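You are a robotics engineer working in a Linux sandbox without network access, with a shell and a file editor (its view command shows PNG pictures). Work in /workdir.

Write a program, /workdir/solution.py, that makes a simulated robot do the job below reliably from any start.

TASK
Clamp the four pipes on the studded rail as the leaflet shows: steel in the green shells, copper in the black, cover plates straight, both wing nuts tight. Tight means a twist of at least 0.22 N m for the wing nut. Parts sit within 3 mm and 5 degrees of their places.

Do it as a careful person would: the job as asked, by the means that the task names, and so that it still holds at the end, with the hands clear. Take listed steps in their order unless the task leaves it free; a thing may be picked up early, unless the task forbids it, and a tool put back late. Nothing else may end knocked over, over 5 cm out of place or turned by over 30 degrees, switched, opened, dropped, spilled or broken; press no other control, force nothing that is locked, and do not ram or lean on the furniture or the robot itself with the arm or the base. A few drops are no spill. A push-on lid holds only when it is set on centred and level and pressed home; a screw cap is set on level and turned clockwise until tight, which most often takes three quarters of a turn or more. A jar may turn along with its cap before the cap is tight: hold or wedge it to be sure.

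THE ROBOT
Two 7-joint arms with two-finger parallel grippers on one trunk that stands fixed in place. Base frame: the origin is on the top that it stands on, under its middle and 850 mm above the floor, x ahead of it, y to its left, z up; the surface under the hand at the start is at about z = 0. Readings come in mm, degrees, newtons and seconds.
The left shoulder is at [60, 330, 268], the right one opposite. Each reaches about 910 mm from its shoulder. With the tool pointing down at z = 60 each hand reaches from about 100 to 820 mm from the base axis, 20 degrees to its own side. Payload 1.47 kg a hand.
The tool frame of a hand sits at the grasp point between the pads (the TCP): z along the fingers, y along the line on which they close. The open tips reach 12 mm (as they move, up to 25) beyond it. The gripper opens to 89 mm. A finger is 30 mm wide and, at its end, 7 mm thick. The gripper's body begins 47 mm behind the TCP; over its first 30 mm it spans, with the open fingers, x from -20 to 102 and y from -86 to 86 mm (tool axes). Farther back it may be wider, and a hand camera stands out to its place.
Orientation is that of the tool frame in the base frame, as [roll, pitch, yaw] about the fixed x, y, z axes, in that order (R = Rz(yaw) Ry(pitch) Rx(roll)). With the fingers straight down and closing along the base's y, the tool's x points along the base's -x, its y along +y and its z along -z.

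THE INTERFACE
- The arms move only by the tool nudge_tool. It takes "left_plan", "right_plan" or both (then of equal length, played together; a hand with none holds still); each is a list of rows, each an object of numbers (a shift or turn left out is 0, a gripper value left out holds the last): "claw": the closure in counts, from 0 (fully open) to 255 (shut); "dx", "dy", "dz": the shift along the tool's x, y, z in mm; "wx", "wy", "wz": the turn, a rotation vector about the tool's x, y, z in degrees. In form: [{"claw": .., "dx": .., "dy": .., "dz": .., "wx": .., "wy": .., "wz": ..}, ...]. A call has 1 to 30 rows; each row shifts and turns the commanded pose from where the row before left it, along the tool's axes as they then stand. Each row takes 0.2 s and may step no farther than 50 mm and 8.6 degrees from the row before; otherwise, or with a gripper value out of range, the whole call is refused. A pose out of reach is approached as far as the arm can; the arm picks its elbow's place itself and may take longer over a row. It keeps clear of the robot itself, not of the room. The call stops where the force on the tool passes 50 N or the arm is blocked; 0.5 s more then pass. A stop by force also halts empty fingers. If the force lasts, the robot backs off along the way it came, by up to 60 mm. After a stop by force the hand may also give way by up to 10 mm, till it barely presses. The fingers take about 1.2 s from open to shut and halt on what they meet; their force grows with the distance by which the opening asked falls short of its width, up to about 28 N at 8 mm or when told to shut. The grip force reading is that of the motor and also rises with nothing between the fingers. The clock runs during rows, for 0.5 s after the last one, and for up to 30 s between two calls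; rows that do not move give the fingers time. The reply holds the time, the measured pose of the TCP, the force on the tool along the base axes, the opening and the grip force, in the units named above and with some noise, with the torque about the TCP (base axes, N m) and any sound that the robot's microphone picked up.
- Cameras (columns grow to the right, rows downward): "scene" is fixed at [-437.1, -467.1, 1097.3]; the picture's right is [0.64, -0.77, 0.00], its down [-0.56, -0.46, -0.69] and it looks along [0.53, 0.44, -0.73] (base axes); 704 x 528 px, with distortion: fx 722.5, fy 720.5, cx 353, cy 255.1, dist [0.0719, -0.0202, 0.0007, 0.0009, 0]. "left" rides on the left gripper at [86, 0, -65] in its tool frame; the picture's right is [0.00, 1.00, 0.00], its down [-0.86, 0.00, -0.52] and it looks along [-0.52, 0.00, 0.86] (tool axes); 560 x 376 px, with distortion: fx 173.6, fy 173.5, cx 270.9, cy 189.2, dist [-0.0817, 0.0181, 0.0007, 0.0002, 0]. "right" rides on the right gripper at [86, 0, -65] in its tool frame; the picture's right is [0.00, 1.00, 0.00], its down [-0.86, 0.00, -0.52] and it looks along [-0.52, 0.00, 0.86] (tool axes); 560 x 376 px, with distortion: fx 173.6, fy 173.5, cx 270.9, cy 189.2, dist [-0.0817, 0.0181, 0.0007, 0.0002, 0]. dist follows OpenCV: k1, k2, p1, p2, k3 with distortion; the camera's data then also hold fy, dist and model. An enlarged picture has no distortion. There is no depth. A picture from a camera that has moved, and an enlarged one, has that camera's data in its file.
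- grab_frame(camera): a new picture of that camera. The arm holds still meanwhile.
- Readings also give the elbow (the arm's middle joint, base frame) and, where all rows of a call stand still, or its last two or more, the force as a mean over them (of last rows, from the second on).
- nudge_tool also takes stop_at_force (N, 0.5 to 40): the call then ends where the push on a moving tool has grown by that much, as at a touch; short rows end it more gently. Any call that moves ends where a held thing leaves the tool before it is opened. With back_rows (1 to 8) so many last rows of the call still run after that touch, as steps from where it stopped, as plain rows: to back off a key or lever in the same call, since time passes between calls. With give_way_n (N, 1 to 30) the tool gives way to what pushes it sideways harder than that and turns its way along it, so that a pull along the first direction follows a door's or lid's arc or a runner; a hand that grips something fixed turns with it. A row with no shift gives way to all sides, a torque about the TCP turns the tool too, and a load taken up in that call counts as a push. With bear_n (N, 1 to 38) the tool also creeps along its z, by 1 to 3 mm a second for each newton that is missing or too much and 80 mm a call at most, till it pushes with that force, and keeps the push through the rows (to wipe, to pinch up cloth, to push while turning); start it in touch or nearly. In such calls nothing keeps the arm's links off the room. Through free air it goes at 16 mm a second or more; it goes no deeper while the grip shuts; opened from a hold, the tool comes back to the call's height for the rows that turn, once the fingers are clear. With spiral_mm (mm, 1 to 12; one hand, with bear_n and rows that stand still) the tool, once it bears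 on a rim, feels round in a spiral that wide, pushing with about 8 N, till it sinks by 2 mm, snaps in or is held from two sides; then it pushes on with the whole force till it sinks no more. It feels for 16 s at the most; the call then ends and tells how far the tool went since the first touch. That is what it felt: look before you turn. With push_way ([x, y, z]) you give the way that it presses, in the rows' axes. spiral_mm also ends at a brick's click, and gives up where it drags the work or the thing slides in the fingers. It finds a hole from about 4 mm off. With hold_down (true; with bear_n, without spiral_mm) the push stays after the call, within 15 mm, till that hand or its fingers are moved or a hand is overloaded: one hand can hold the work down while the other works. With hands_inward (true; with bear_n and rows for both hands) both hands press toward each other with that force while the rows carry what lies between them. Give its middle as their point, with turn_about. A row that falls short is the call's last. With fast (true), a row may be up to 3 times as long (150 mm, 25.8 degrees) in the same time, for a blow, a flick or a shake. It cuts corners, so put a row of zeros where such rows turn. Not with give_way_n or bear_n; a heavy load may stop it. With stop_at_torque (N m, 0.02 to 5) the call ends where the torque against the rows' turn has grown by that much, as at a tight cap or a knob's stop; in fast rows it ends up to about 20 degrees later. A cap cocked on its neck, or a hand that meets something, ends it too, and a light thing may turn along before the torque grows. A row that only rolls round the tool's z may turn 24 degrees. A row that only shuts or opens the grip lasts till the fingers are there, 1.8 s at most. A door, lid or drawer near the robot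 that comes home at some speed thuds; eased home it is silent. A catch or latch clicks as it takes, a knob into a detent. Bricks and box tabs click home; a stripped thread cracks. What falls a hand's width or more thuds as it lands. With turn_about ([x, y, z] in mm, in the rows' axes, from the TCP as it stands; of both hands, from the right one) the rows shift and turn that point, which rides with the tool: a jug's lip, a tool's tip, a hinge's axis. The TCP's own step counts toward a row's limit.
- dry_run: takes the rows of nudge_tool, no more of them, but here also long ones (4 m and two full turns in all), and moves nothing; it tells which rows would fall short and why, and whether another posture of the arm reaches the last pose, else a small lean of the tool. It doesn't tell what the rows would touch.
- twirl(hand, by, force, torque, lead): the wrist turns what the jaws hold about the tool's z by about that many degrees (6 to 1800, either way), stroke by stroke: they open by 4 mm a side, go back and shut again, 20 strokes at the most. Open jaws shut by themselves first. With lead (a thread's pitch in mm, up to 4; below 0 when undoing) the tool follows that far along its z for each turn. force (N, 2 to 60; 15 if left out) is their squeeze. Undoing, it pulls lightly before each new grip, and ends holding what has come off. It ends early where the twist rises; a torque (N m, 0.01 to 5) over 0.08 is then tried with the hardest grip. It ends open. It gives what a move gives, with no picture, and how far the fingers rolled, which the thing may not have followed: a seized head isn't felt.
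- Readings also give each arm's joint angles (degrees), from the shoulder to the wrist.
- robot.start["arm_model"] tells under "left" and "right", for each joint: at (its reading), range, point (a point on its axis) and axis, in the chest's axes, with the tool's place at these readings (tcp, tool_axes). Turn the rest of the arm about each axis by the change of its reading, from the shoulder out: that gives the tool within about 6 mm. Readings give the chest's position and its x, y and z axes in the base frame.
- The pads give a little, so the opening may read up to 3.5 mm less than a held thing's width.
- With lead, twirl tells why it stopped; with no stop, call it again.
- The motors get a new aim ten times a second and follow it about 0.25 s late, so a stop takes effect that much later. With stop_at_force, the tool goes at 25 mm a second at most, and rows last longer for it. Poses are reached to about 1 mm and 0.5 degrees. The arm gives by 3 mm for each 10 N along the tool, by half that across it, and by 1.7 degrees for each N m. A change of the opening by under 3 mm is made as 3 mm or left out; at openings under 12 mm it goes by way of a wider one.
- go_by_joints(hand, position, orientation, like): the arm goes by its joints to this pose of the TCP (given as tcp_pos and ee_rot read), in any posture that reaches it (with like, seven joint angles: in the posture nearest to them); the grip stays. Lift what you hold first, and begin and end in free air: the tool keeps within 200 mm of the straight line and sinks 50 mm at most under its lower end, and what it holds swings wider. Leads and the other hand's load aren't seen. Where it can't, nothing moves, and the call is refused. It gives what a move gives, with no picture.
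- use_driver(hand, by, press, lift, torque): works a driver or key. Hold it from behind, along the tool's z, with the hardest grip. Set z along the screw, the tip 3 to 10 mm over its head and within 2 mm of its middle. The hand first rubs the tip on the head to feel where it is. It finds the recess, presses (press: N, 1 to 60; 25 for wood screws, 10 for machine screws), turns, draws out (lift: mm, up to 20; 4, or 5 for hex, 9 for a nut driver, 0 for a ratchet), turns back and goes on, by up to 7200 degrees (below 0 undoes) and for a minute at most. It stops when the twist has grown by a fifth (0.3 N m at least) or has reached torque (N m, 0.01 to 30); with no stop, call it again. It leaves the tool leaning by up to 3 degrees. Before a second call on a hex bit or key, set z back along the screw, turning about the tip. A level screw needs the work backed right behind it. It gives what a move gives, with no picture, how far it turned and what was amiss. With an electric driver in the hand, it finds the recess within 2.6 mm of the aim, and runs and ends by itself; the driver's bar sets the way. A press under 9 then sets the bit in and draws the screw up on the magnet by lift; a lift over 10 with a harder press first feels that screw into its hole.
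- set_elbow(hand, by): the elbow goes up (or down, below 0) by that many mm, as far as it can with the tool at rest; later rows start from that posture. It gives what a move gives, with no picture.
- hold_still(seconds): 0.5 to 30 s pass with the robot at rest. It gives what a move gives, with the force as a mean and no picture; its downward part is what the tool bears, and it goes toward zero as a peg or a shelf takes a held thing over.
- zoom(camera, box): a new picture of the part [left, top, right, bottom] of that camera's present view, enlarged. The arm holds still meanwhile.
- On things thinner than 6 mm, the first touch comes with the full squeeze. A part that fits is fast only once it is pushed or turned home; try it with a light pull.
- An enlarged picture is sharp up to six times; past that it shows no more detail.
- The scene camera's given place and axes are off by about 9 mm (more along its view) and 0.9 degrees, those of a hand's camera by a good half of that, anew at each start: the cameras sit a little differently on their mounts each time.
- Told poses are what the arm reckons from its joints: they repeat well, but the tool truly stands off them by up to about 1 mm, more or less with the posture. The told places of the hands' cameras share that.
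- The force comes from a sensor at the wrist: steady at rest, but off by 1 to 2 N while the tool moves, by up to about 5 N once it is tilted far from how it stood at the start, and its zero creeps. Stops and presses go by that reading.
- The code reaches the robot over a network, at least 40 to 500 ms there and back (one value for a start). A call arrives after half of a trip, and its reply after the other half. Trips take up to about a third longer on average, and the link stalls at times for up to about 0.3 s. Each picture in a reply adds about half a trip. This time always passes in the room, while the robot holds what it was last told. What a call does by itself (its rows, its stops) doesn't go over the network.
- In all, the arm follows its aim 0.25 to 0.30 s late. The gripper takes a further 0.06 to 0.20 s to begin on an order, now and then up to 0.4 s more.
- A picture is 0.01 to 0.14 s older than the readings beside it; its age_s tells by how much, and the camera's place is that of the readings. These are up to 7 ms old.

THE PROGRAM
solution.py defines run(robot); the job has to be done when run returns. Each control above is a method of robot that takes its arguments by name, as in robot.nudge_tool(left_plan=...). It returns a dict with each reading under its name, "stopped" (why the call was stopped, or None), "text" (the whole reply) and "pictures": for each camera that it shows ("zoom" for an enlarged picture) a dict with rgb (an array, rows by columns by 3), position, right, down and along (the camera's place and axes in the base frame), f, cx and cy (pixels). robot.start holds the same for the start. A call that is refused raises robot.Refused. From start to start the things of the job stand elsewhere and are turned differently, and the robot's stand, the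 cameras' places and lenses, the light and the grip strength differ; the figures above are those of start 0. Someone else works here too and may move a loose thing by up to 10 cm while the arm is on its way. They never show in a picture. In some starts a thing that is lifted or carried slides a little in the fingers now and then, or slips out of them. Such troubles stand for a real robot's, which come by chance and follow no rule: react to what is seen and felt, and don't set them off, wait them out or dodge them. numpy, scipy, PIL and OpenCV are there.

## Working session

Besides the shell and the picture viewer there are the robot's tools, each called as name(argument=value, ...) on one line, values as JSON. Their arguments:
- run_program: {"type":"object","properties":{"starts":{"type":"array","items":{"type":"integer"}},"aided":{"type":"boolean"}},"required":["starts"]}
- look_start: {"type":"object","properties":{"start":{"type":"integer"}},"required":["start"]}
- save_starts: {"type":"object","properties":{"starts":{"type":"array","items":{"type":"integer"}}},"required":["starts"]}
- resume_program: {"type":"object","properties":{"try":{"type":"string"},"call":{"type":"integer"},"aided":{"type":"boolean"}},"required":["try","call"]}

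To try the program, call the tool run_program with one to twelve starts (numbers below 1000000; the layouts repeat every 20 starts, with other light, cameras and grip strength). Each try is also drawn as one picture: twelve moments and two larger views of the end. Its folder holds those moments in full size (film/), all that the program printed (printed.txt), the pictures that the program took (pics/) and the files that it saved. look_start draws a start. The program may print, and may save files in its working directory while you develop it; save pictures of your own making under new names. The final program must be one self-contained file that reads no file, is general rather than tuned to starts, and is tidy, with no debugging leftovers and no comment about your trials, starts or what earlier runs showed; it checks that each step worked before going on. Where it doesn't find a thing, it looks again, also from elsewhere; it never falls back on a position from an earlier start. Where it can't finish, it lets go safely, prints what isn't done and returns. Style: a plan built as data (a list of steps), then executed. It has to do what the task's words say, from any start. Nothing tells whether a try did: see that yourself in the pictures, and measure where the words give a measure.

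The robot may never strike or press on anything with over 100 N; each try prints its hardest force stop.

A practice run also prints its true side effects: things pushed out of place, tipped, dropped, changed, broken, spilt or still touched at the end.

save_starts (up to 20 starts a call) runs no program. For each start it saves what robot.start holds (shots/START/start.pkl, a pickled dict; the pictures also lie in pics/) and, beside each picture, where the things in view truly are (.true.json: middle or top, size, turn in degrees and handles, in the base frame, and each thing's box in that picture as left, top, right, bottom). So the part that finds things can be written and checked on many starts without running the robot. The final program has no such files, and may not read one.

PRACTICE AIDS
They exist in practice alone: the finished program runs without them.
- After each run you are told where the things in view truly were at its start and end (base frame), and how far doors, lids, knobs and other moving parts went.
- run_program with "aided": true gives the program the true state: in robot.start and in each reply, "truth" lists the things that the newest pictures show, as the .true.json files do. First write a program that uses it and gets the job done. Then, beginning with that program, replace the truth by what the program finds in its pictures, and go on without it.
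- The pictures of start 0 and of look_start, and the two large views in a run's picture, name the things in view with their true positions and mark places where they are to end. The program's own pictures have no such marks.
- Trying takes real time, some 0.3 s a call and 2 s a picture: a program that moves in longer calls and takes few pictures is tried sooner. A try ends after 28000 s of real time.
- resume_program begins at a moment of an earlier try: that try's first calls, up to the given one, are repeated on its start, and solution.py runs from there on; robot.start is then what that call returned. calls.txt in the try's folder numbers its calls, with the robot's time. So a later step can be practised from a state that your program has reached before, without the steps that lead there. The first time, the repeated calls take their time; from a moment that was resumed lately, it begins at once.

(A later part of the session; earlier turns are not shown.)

run_program(starts=[123,120,121,125,126,127], aided=true)

```text
start 123: the program ran to its end; ended at 52 s after 31 calls; force stops 0; side effects: none; picture: runs/033_start123/film.png
truly, at the start (base frame, mm): green clamp shell middle [121.0, 176.0, 19.0], turned -118.0 degrees; green clamp shell middle [121.0, -103.0, 19.0], turned 110.0 degrees; green clamp shell middle [190.0, -170.0, 21.0], turned -90.0 degrees; green clamp shell middle [190.0, -240.0, 21.0], turned -90.0 degrees; steel pipe middle [290.0, 395.0, 32.0], turned 0.0 degrees; steel pipe middle [290.0, 451.0, 32.0], turned 0.0 degrees; black clamp shell middle [291.0, -30.0, 19.0], turned -90.0 degrees; black clamp shell middle [486.0, -118.0, 19.0], turned -13.0 degrees; black clamp shell middle [291.0, -170.0, 19.0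], turned -90.0 degrees; black clamp shell middle [291.0, -240.0, 19.0], turned -90.0 degrees; copper pipe middle [290.0, 504.0, 29.0], turned 0.0 degrees; copper pipe middle [290.0, 554.0, 29.0], turned 0.0 degrees; cover plate middle [390.0, -115.0, 24.0], turned -90.0 degrees; cover plate middle [390.0, -180.0, 24.0], turned -90.0 degrees; wing nut middle [404.0, -288.0, 9.0], turned 146.0 degrees; wing nut middle [496.0, -265.0, 20.0], turned 60.0 degrees
truly, at the end (base frame, mm): green clamp shell middle [121.0, 176.0, 19.0], turned -118.0 degrees; green clamp shell middle [121.0, -103.0, 19.0], turned 110.0 degrees; green clamp shell middle [190.0, -170.0, 21.0], turned -90.0 degrees; green clamp shell middle [190.0, -240.0, 21.0], turned -90.0 degrees; steel pipe middle [290.0, 395.0, 32.0], turned 0.0 degrees; steel pipe middle [290.0, 451.0, 32.0], turned 0.0 degrees; black clamp shell middle [291.0, -30.0, 19.0], turned -90.0 degrees; black clamp shell middle [486.0, -118.0, 19.0], turned -13.0 degrees; black clamp shell middle [291.0, -170.0, 19.0], turned -90.0 degrees; black clamp shell middle [291.0, -240.0, 19.0], turned -90.0 degrees; copper pipe middle [290.0, 504.0, 29.0], turned 0.0 degrees; copper pipe middle [290.0, 554.0, 29.0], turned 0.0 degrees; cover plate middle [390.0, -115.0, 24.0], turned -90.0 degrees; cover plate middle [390.0, -180.0, 24.0], turned -90.0 degrees; wing nut middle [404.0, -288.0, 9.0], turned 146.0 degrees; wing nut middle [496.0, -265.0, 20.0], turned 60.0 degrees
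33 right 4 [234.5 148.    0. ] 0.3 camera turned [-0.01 -0.44  0.59]
51 left 4 [235.1 149.8   0. ] 0.2 camera turned [0.14 0.13 0.15]

start 120: the program ran to its end; ended at 56 s after 31 calls; force stops 0; side effects: none; picture: runs/033_start120/film.png
truly, at the start (base frame, mm): green clamp shell middle [257.0, 82.0, 21.0], turned 23.0 degrees; green clamp shell middle [106.0, 45.0, 9.0], turned -2.0 degrees; green clamp shell middle [190.0, -70.0, 21.0], turned -90.0 degrees; green clamp shell middle [190.0, -140.0, 21.0], turned -90.0 degrees; steel pipe middle [290.0, 495.0, 32.0], turned 0.0 degrees; steel pipe middle [290.0, 551.0, 32.0], turned 0.0 degrees; black clamp shell middle [118.0, 175.0, 16.0], turned -87.0 degrees; black clamp shell middle [291.0, 0.0, 19.0], turned -90.0 degrees; black clamp shell middle [291.0, -70.0, 19.0], turned -90.0 degrees; black clamp shell middle [291.0, -140.0, 19.0], turned -90.0 degrees; copper pipe middle [290.0, 604.0, 29.0], turned 0.0 degrees; copper pipe middle [290.0, 654.0, 29.0], turned 0.0 degrees; cover plate middle [390.0, -15.0, 24.0], turned -90.0 degrees; cover plate middle [390.0, -80.0, 24.0], turned -90.0 degrees; wing nut middle [503.0, -72.0, 20.0], turned 8.0 degrees; wing nut middle [427.0, -185.0, 10.0], turned 98.0 degrees
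truly, at the end (base frame, mm): green clamp shell middle [257.0, 82.0, 21.0], turned 23.0 degrees; green clamp shell middle [106.0, 45.0, 9.0], turned -2.0 degrees; green clamp shell middle [190.0, -70.0, 21.0], turned -90.0 degrees; green clamp shell middle [190.0, -140.0, 21.0], turned -90.0 degrees; steel pipe middle [290.0, 495.0, 32.0], turned 0.0 degrees; steel pipe middle [290.0, 551.0, 32.0], turned 0.0 degrees; black clamp shell middle [118.0, 175.0, 16.0], turned -87.0 degrees; black clamp shell middle [291.0, 0.0, 19.0], turned -90.0 degrees; black clamp shell middle [291.0, -70.0, 19.0], turned -90.0 degrees; black clamp shell middle [291.0, -140.0, 19.0], turned -90.0 degrees; copper pipe middle [290.0, 604.0, 29.0], turned 0.0 degrees; copper pipe middle [290.0, 654.0, 29.0], turned 0.0 degrees; cover plate middle [390.0, -15.0, 24.0], turned -90.0 degrees; cover plate middle [390.0, -80.0, 24.0], turned -90.0 degrees; wing nut middle [503.0, -72.0, 20.0], turned 8.0 degrees; wing nut middle [427.0, -185.0, 10.0], turned 98.0 degrees
37 right 4 [235.5 249.6   0. ] -0.1 camera turned [0.07 0.14 0.04]
56 left 4 [235.1 250.    0. ] 0.1 camera turned [ 0.08 -0.   -0.04]

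start 121: the program ran to its end; ended at 52 s after 31 calls; force stops 0; side effects: none; picture: runs/033_start121/film.png
truly, at the start (base frame, mm): green clamp shell middle [117.0, 170.0, 18.0], turned -42.0 degrees; green clamp shell middle [190.0, -100.0, 21.0], turned -90.0 degrees; green clamp shell middle [190.0, -170.0, 21.0], turned -90.0 degrees; green clamp shell middle [190.0, -240.0, 21.0], turned -90.0 degrees; steel pipe middle [290.0, 395.0, 32.0], turned 0.0 degrees; steel pipe middle [290.0, 451.0, 32.0], turned 0.0 degrees; black clamp shell middle [291.0, -30.0, 19.0], turned -90.0 degrees; black clamp shell middle [312.0, -95.0, 19.0], turned -17.0 degrees; black clamp shell middle [291.0, -170.0, 19.0], turned -90.0 degrees; black clamp shell middle [291.0, -240.0, 19.0], turned -90.0 degrees; copper pipe middle [290.0, 504.0, 29.0], turned 0.0 degrees; cover plate middle [390.0, -115.0, 24.0], turned -90.0 degrees; cover plate middle [390.0, -180.0, 24.0], turned -90.0 degrees; wing nut middle [485.0, -136.0, 20.0], turned 23.0 degrees; wing nut middle [368.0, -286.0, 9.0], turned -138.0 degrees; leaflet middle [424.0, 150.0, 205.0], turned -90.0 degrees
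truly, at the end (base frame, mm): green clamp shell middle [117.0, 170.0, 18.0], turned -42.0 degrees; green clamp shell middle [190.0, -100.0, 21.0], turned -90.0 degrees; green clamp shell middle [190.0, -170.0, 21.0], turned -90.0 degrees; green clamp shell middle [190.0, -240.0, 21.0], turned -90.0 degrees; steel pipe middle [290.0, 395.0, 32.0], turned 0.0 degrees; steel pipe middle [290.0, 451.0, 32.0], turned 0.0 degrees; black clamp shell middle [291.0, -30.0, 19.0], turned -90.0 degrees; black clamp shell middle [312.0, -95.0, 19.0], turned -17.0 degrees; black clamp shell middle [291.0, -170.0, 19.0], turned -90.0 degrees; black clamp shell middle [291.0, -240.0, 19.0], turned -90.0 degrees; copper pipe middle [290.0, 504.0, 29.0], turned 0.0 degrees; copper pipe middle [290.0, 554.0, 29.0], turned 0.0 degrees; cover plate middle [390.0, -115.0, 24.0], turned -90.0 degrees; cover plate middle [390.0, -180.0, 24.0], turned -90.0 degrees; wing nut middle [485.0, -136.0, 20.0], turned 23.0 degrees; wing nut middle [368.0, -286.0, 9.0], turned -138.0 degrees
truly, parts that move: flange nut turns from 0 (shut) to 2051 (open) degrees: 0 at the start, 0 to 0 on the way, 0 at the end; flange nut turns from 0 (shut) to 1438 (open) degrees: 0 at the start, 0 to 0 on the way, 0 at the end
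34 right 4 [235.5 150.1   0. ] -0.1 camera turned [ 0.01  0.09 -0.03]
52 left 4 [235.4 150.4   0. ] -0.1 camera turned [-0.06 -0.05 -0.01]

start 125: the program ran to its end; ended at 58 s after 31 calls; force stops 0; side effects: none; picture: runs/033_start125/film.png
truly, at the start (base frame, mm): green clamp shell middle [175.0, 171.0, 20.0], turned -112.0 degrees; green clamp shell middle [240.0, -150.0, 21.0], turned -90.0 degrees; green clamp shell middle [240.0, -220.0, 21.0], turned -90.0 degrees; green clamp shell middle [240.0, -290.0, 21.0], turned -90.0 degrees; steel pipe middle [340.0, 345.0, 32.0], turned 0.0 degrees; steel pipe middle [340.0, 401.0, 32.0], turned 0.0 degrees; black clamp shell middle [200.0, 17.0, 19.0], turned -13.0 degrees; black clamp shell middle [312.0, -63.0, 19.0], turned -159.0 degrees; black clamp shell middle [341.0, -220.0, 19.0], turned -90.0 degrees; black clamp shell middle [341.0, -290.0, 19.0], turned -90.0 degrees; copper pipe middle [340.0, 454.0, 29.0], turned 0.0 degrees; copper pipe middle [340.0, 504.0, 29.0], turned 0.0 degrees; cover plate middle [440.0, -165.0, 24.0], turned -90.0 degrees; cover plate middle [440.0, -230.0, 24.0], turned -90.0 degrees; wing nut middle [471.0, -289.0, 20.0], turned -175.0 degrees; wing nut middle [530.0, -139.0, 20.0], turned -33.0 degrees
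truly, at the end (base frame, mm): green clamp shell middle [175.0, 171.0, 20.0], turned -112.0 degrees; green clamp shell middle [240.0, -150.0, 21.0], turned -90.0 degrees; green clamp shell middle [240.0, -220.0, 21.0], turned -90.0 degrees; green clamp shell middle [240.0, -290.0, 21.0], turned -90.0 degrees; steel pipe middle [340.0, 345.0, 32.0], turned 0.0 degrees; steel pipe middle [340.0, 401.0, 32.0], turned 0.0 degrees; black clamp shell middle [200.0, 17.0, 19.0], turned -13.0 degrees; black clamp shell middle [312.0, -63.0, 19.0], turned -159.0 degrees; black clamp shell middle [341.0, -220.0, 19.0], turned -90.0 degrees; black clamp shell middle [341.0, -290.0, 19.0], turned -90.0 degrees; copper pipe middle [340.0, 454.0, 29.0], turned 0.0 degrees; copper pipe middle [340.0, 504.0, 29.0], turned 0.0 degrees; cover plate middle [440.0, -165.0, 24.0], turned -90.0 degrees; cover plate middle [440.0, -230.0, 24.0], turned -90.0 degrees; wing nut middle [471.0, -289.0, 20.0], turned -175.0 degrees; wing nut middle [530.0, -139.0, 20.0], turned -33.0 degrees
37 right 4 [284.1 100.4   0. ] -0.1 camera turned [-0.07  0.07  0.04]
57 left 4 [284.9  99.5   0. ] -0.1 camera turned [ 0.29 -0.06  0.44]

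start 126: the program ran to its end; ended at 58 s after 31 calls; force stops 0; side effects: none; picture: runs/033_start126/film.png
truly, at the start (base frame, mm): green clamp shell middle [170.0, 237.0, 19.0], turned 108.0 degrees; green clamp shell middle [258.0, 2.0, 21.0], turned 173.0 degrees; green clamp shell middle [240.0, -120.0, 21.0], turned -90.0 degrees; green clamp shell middle [240.0, -190.0, 21.0], turned -90.0 degrees; steel pipe middle [340.0, 445.0, 32.0], turned 0.0 degrees; steel pipe middle [340.0, 501.0, 32.0], turned 0.0 degrees; black clamp shell middle [341.0, 20.0, 19.0], turned -90.0 degrees; black clamp shell middle [423.0, -233.0, 17.0], turned -55.0 degrees; black clamp shell middle [341.0, -120.0, 19.0], turned -90.0 degrees; black clamp shell middle [341.0, -190.0, 19.0], turned -90.0 degrees; copper pipe middle [340.0, 554.0, 29.0], turned 0.0 degrees; copper pipe middle [340.0, 604.0, 29.0], turned 0.0 degrees; cover plate middle [440.0, -65.0, 24.0], turned -90.0 degrees; cover plate middle [440.0, -130.0, 24.0], turned -90.0 degrees; wing nut middle [541.0, -216.0, 20.0], turned -61.0 degrees; wing nut middle [552.0, -156.0, 20.0], turned 152.0 degrees
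truly, at the end (base frame, mm): green clamp shell middle [170.0, 237.0, 19.0], turned 108.0 degrees; green clamp shell middle [258.0, 2.0, 21.0], turned 173.0 degrees; green clamp shell middle [240.0, -120.0, 21.0], turned -90.0 degrees; green clamp shell middle [240.0, -190.0, 21.0], turned -90.0 degrees; steel pipe middle [340.0, 445.0, 32.0], turned 0.0 degrees; steel pipe middle [340.0, 501.0, 32.0], turned 0.0 degrees; black clamp shell middle [341.0, 20.0, 19.0], turned -90.0 degrees; black clamp shell middle [423.0, -233.0, 17.0], turned -55.0 degrees; black clamp shell middle [341.0, -120.0, 19.0], turned -90.0 degrees; black clamp shell middle [341.0, -190.0, 19.0], turned -90.0 degrees; copper pipe middle [340.0, 554.0, 29.0], turned 0.0 degrees; copper pipe middle [340.0, 604.0, 29.0], turned 0.0 degrees; cover plate middle [440.0, -65.0, 24.0], turned -90.0 degrees; cover plate middle [440.0, -130.0, 24.0], turned -90.0 degrees; wing nut middle [541.0, -216.0, 20.0], turned -61.0 degrees; wing nut middle [552.0, -156.0, 20.0], turned 152.0 degrees
38 right 4 [284.3 200.6   0. ] 0.2 camera turned [ 0.06 -0.53  0.04]
57 left 4 [285.4 199.3   0. ] -0.3 camera turned [-0.21 -0.2   0.28]

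start 127: the program ran to its end; ended at 52 s after 32 calls; force stops 0; side effects: none; picture: runs/033_start127/film.png
truly, at the start (base frame, mm): green clamp shell middle [169.0, -104.0, 18.0], turned -47.0 degrees; green clamp shell middle [240.0, -200.0, 21.0], turned -90.0 degrees; green clamp shell middle [240.0, -270.0, 21.0], turned -90.0 degrees; green clamp shell middle [240.0, -340.0, 21.0], turned -90.0 degrees; steel pipe middle [340.0, 295.0, 32.0], turned 0.0 degrees; steel pipe middle [340.0, 351.0, 32.0], turned 0.0 degrees; black clamp shell middle [546.0, -245.0, 19.0], turned 19.0 degrees; black clamp shell middle [171.0, 40.0, 17.0], turned -77.0 degrees; black clamp shell middle [341.0, -270.0, 19.0], turned -90.0 degrees; black clamp shell middle [341.0, -340.0, 19.0], turned -90.0 degrees; copper pipe middle [340.0, 404.0, 29.0], turned 0.0 degrees; copper pipe middle [340.0, 454.0, 29.0], turned 0.0 degrees; cover plate middle [440.0, -215.0, 24.0], turned -90.0 degrees; cover plate middle [440.0, -280.0, 24.0], turned -90.0 degrees; wing nut middle [318.0, -214.0, 20.0], turned 49.0 degrees; wing nut middle [504.0, -176.0, 20.0], turned 178.0 degrees
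truly, at the end (base frame, mm): green clamp shell middle [169.0, -104.0, 18.0], turned -47.0 degrees; green clamp shell middle [240.0, -200.0, 21.0], turned -90.0 degrees; green clamp shell middle [240.0, -270.0, 21.0], turned -90.0 degrees; green clamp shell middle [240.0, -340.0, 21.0], turned -90.0 degrees; steel pipe middle [340.0, 295.0, 32.0], turned 0.0 degrees; steel pipe middle [340.0, 351.0, 32.0], turned 0.0 degrees; black clamp shell middle [546.0, -245.0, 19.0], turned 19.0 degrees; black clamp shell middle [171.0, 40.0, 17.0], turned -77.0 degrees; black clamp shell middle [341.0, -270.0, 19.0], turned -90.0 degrees; black clamp shell middle [341.0, -340.0, 19.0], turned -90.0 degrees; copper pipe middle [340.0, 404.0, 29.0], turned 0.0 degrees; copper pipe middle [340.0, 454.0, 29.0], turned 0.0 degrees; cover plate middle [440.0, -215.0, 24.0], turned -90.0 degrees; cover plate middle [440.0, -280.0, 24.0], turned -90.0 degrees; wing nut middle [318.0, -214.0, 20.0], turned 49.0 degrees; wing nut middle [504.0, -176.0, 20.0], turned 178.0 degrees
33 right 4 [284.9  50.    0. ] -0.2 camera turned [0.14 0.27 0.03]
52 left 4 [284.6  50.3   0. ] -0.0 camera turned [0.1  0.31 0.14]
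```

```bash
cd /workdir; grep -h -B1 "slipped" runs/*/log.txt | grep -v "^--" | cut -c1-140 | paste - - | sed 's/F \[[^]]*\]//; s/T \[[^]]*\]//; s/stopped.*##/ /; s/  */ /g' | cut -c1-200; for f in $(grep -l slipped runs/03*/log.txt runs/029*/log.txt); do d=$(dirname $f); for c in $(grep slipped $f | awk '{print $4}'); do grep "^$c \|^$((c-1)) " $d/moves.txt | cut -c1-140; echo; done; done
```

```text
 move 126 {} [ 0. -0.2 44.7] 1.6s 194 call 126 green shell, grooves up, on the left stud: the green shell slipped out of the fingers
 move 188 {} [ 5.9 13.4 112.1] 1.6s 292 call 188 green shell, grooves up, on the left stud: the green shell slipped out of the fingers
 move 237 {} [-0.4 -2.1 44.9] 1.5s 420 call 237 near copper pipe: the copper pipe slipped out of the fingers
 move 85 {} [34.6 58. 80.6] 2.2s 122 call 85 green shell, grooves up, on the right stud: the green shell slipped out of the fingers
 move 83 {'stop_at_force': 3} [ 0. 0. -12.5] turn 0 gap 19 2.6s 142 call 83 wing nut tight on the right stud: the wing nut slipped out of the fingers
 move 101 {} [ 0.5 -0.8 40.4] turn -0 gap 7 1.5s 160 call 101 wing nut tight on the right stud: the wing nut slipped out of the fingers
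 move 67 {} [ 0. 2.4 38. ] turn 0 gap 0 1.2s 83 call 67 wing nut tight on the left stud: the wing nut slipped out of the fingers
 move 78 {} [ 7.7 6. 27. ] turn -18 gap 11 2.5s 139 call 78 wing nut tight on the right stud: the wing nut slipped out of the fingers
 move 285 {} [ 20.4 18.3 177.7] turn 0 gap 0 2.0s 517 call 285 cover plate on the left stud: the cover plate slipped out of the fingers
 move 372 {} [-33.4 -34.8 -8.1] turn -122 gap 14 4.3s 637 call 372 wing nut tight on the left stud: the wing nut slipped out of the fingers
 move 294 {} [-0.1 -0.1 0.1] turn 0 gap 24 0.9s 562 call 294 black shell, grooves down, on the left stud: the black shell slipped out of the fingers
 move 338 {'stop_at_force': 3} [ -0.2 -0.1 -14.5] turn 0 gap 29 2.6s 647 call 338 wing nut tight on the left stud: the wing nut slipped out of the fingers
 move 472 {} [-0.7 0. 44.4] turn 0 gap 9 1.4s 808 call 472 wing nut tight on the right stud: the wing nut slipped out of the fingers
284 515 r nudge [ 43.   2.  -6. 140.   0.  38.  37.] [389.4 -81.2  90.1] 30.0 [-0.4 -0.3 -0.7] 0.01 
285 517 r go_by [ 41.  -8.  -3. 119.  -0.  68.  38.] [409.8 -62.9 267.8] 0.0 [4.  3.4 4.3] 0.07 stopped (right hand): the held thing left th

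371 633 r nudge [ 28. -17.   7. 162.   4.  35. 122.] [ 308.  -156.5   81.6] 40.5 [ 0.3 -0.4 -0.3] 0.0 
372 637 r go_by [-29.  -9.  41. 155.  38.  62. -54.] [ 274.6 -191.3   73.5] 13.7 [0.  0.2 0.7] 0.03 stopped (right hand): the held thing lef

293 562 l nudge [ 61.  37.   8.  90.  -6.  53. -18.] [ 291.3 -240.8   81.1] 68.0 [-0.5 -0.3 -0.5] -0.01 
294 562 l go_by [ 61.  37.   8.  90.  -6.  54. -18.] [ 291.2 -240.9   81.2] 23.6 [-0.2 -0.4 -0.3] -0.01 stopped (left hand): the held thing 

337 645 r nudge stop_a [ 60.  62. -62. 111.  34. 111. 147.] [ 323.1 -284.6   54.8] 40.3 [ 0.4 -0.2 -0.5] 0.01 
338 647 r nudge stop_a [ 60.  63. -61. 111.  35. 110. 147.] [ 322.9 -284.7   40.3] 28.8 [ 0.2  0.3 -0.1] 0.06 stopped in row 8 (right hand):

472 808 r nudge [ -61.  -23.   82.  147. -145.  -42.   39.] [ 256.6 -192.5   80.9] 8.7 [-0.6 -0.2 -0.3] -0.01 stopped in row 3 (right hand):

82 139 l nudge stop_a [ 77.  52. -16.  86. -47.  76. 135.] [468.3 -66.7  54.2] 40.5 [-1.9  0.1  0.4] 
83 142 l nudge stop_a [ 77.  54. -16.  86. -47.  76. 136.] [468.3 -66.7  41.7] 19.2 [-1.9  0.1  0.7] stopped in row 8 (left hand): the force

101 160 l nudge [ -17.   17.    1.  121.   32.   58. -134.] [515.6 361.3  88.7] 6.9 [ 0.2 -0.4 -0.3] stopped in row 3 (left hand): the held 

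67 83 r nudge [ 101.  -55.  -79.  151.  124.  -54. -134.] [ 301.  -287.6   75.8] 0.0 [0.2 0.  0.1] stopped in row 3 (right hand): the held t

77 137 r nudge [ 44.  18. -25. 122.  12.  42.  86.] [ 525.  -163.8   81.4] 40.4 [ 0.1 -0.1 -0.4] 
78 139 r go_by [ 49.  11. -32. 131.  40.  30.  41.] [ 532.7 -157.8  108.4] 11.2 [ 1.  -0.8  0.6] stopped (right hand): the held thing left t
```

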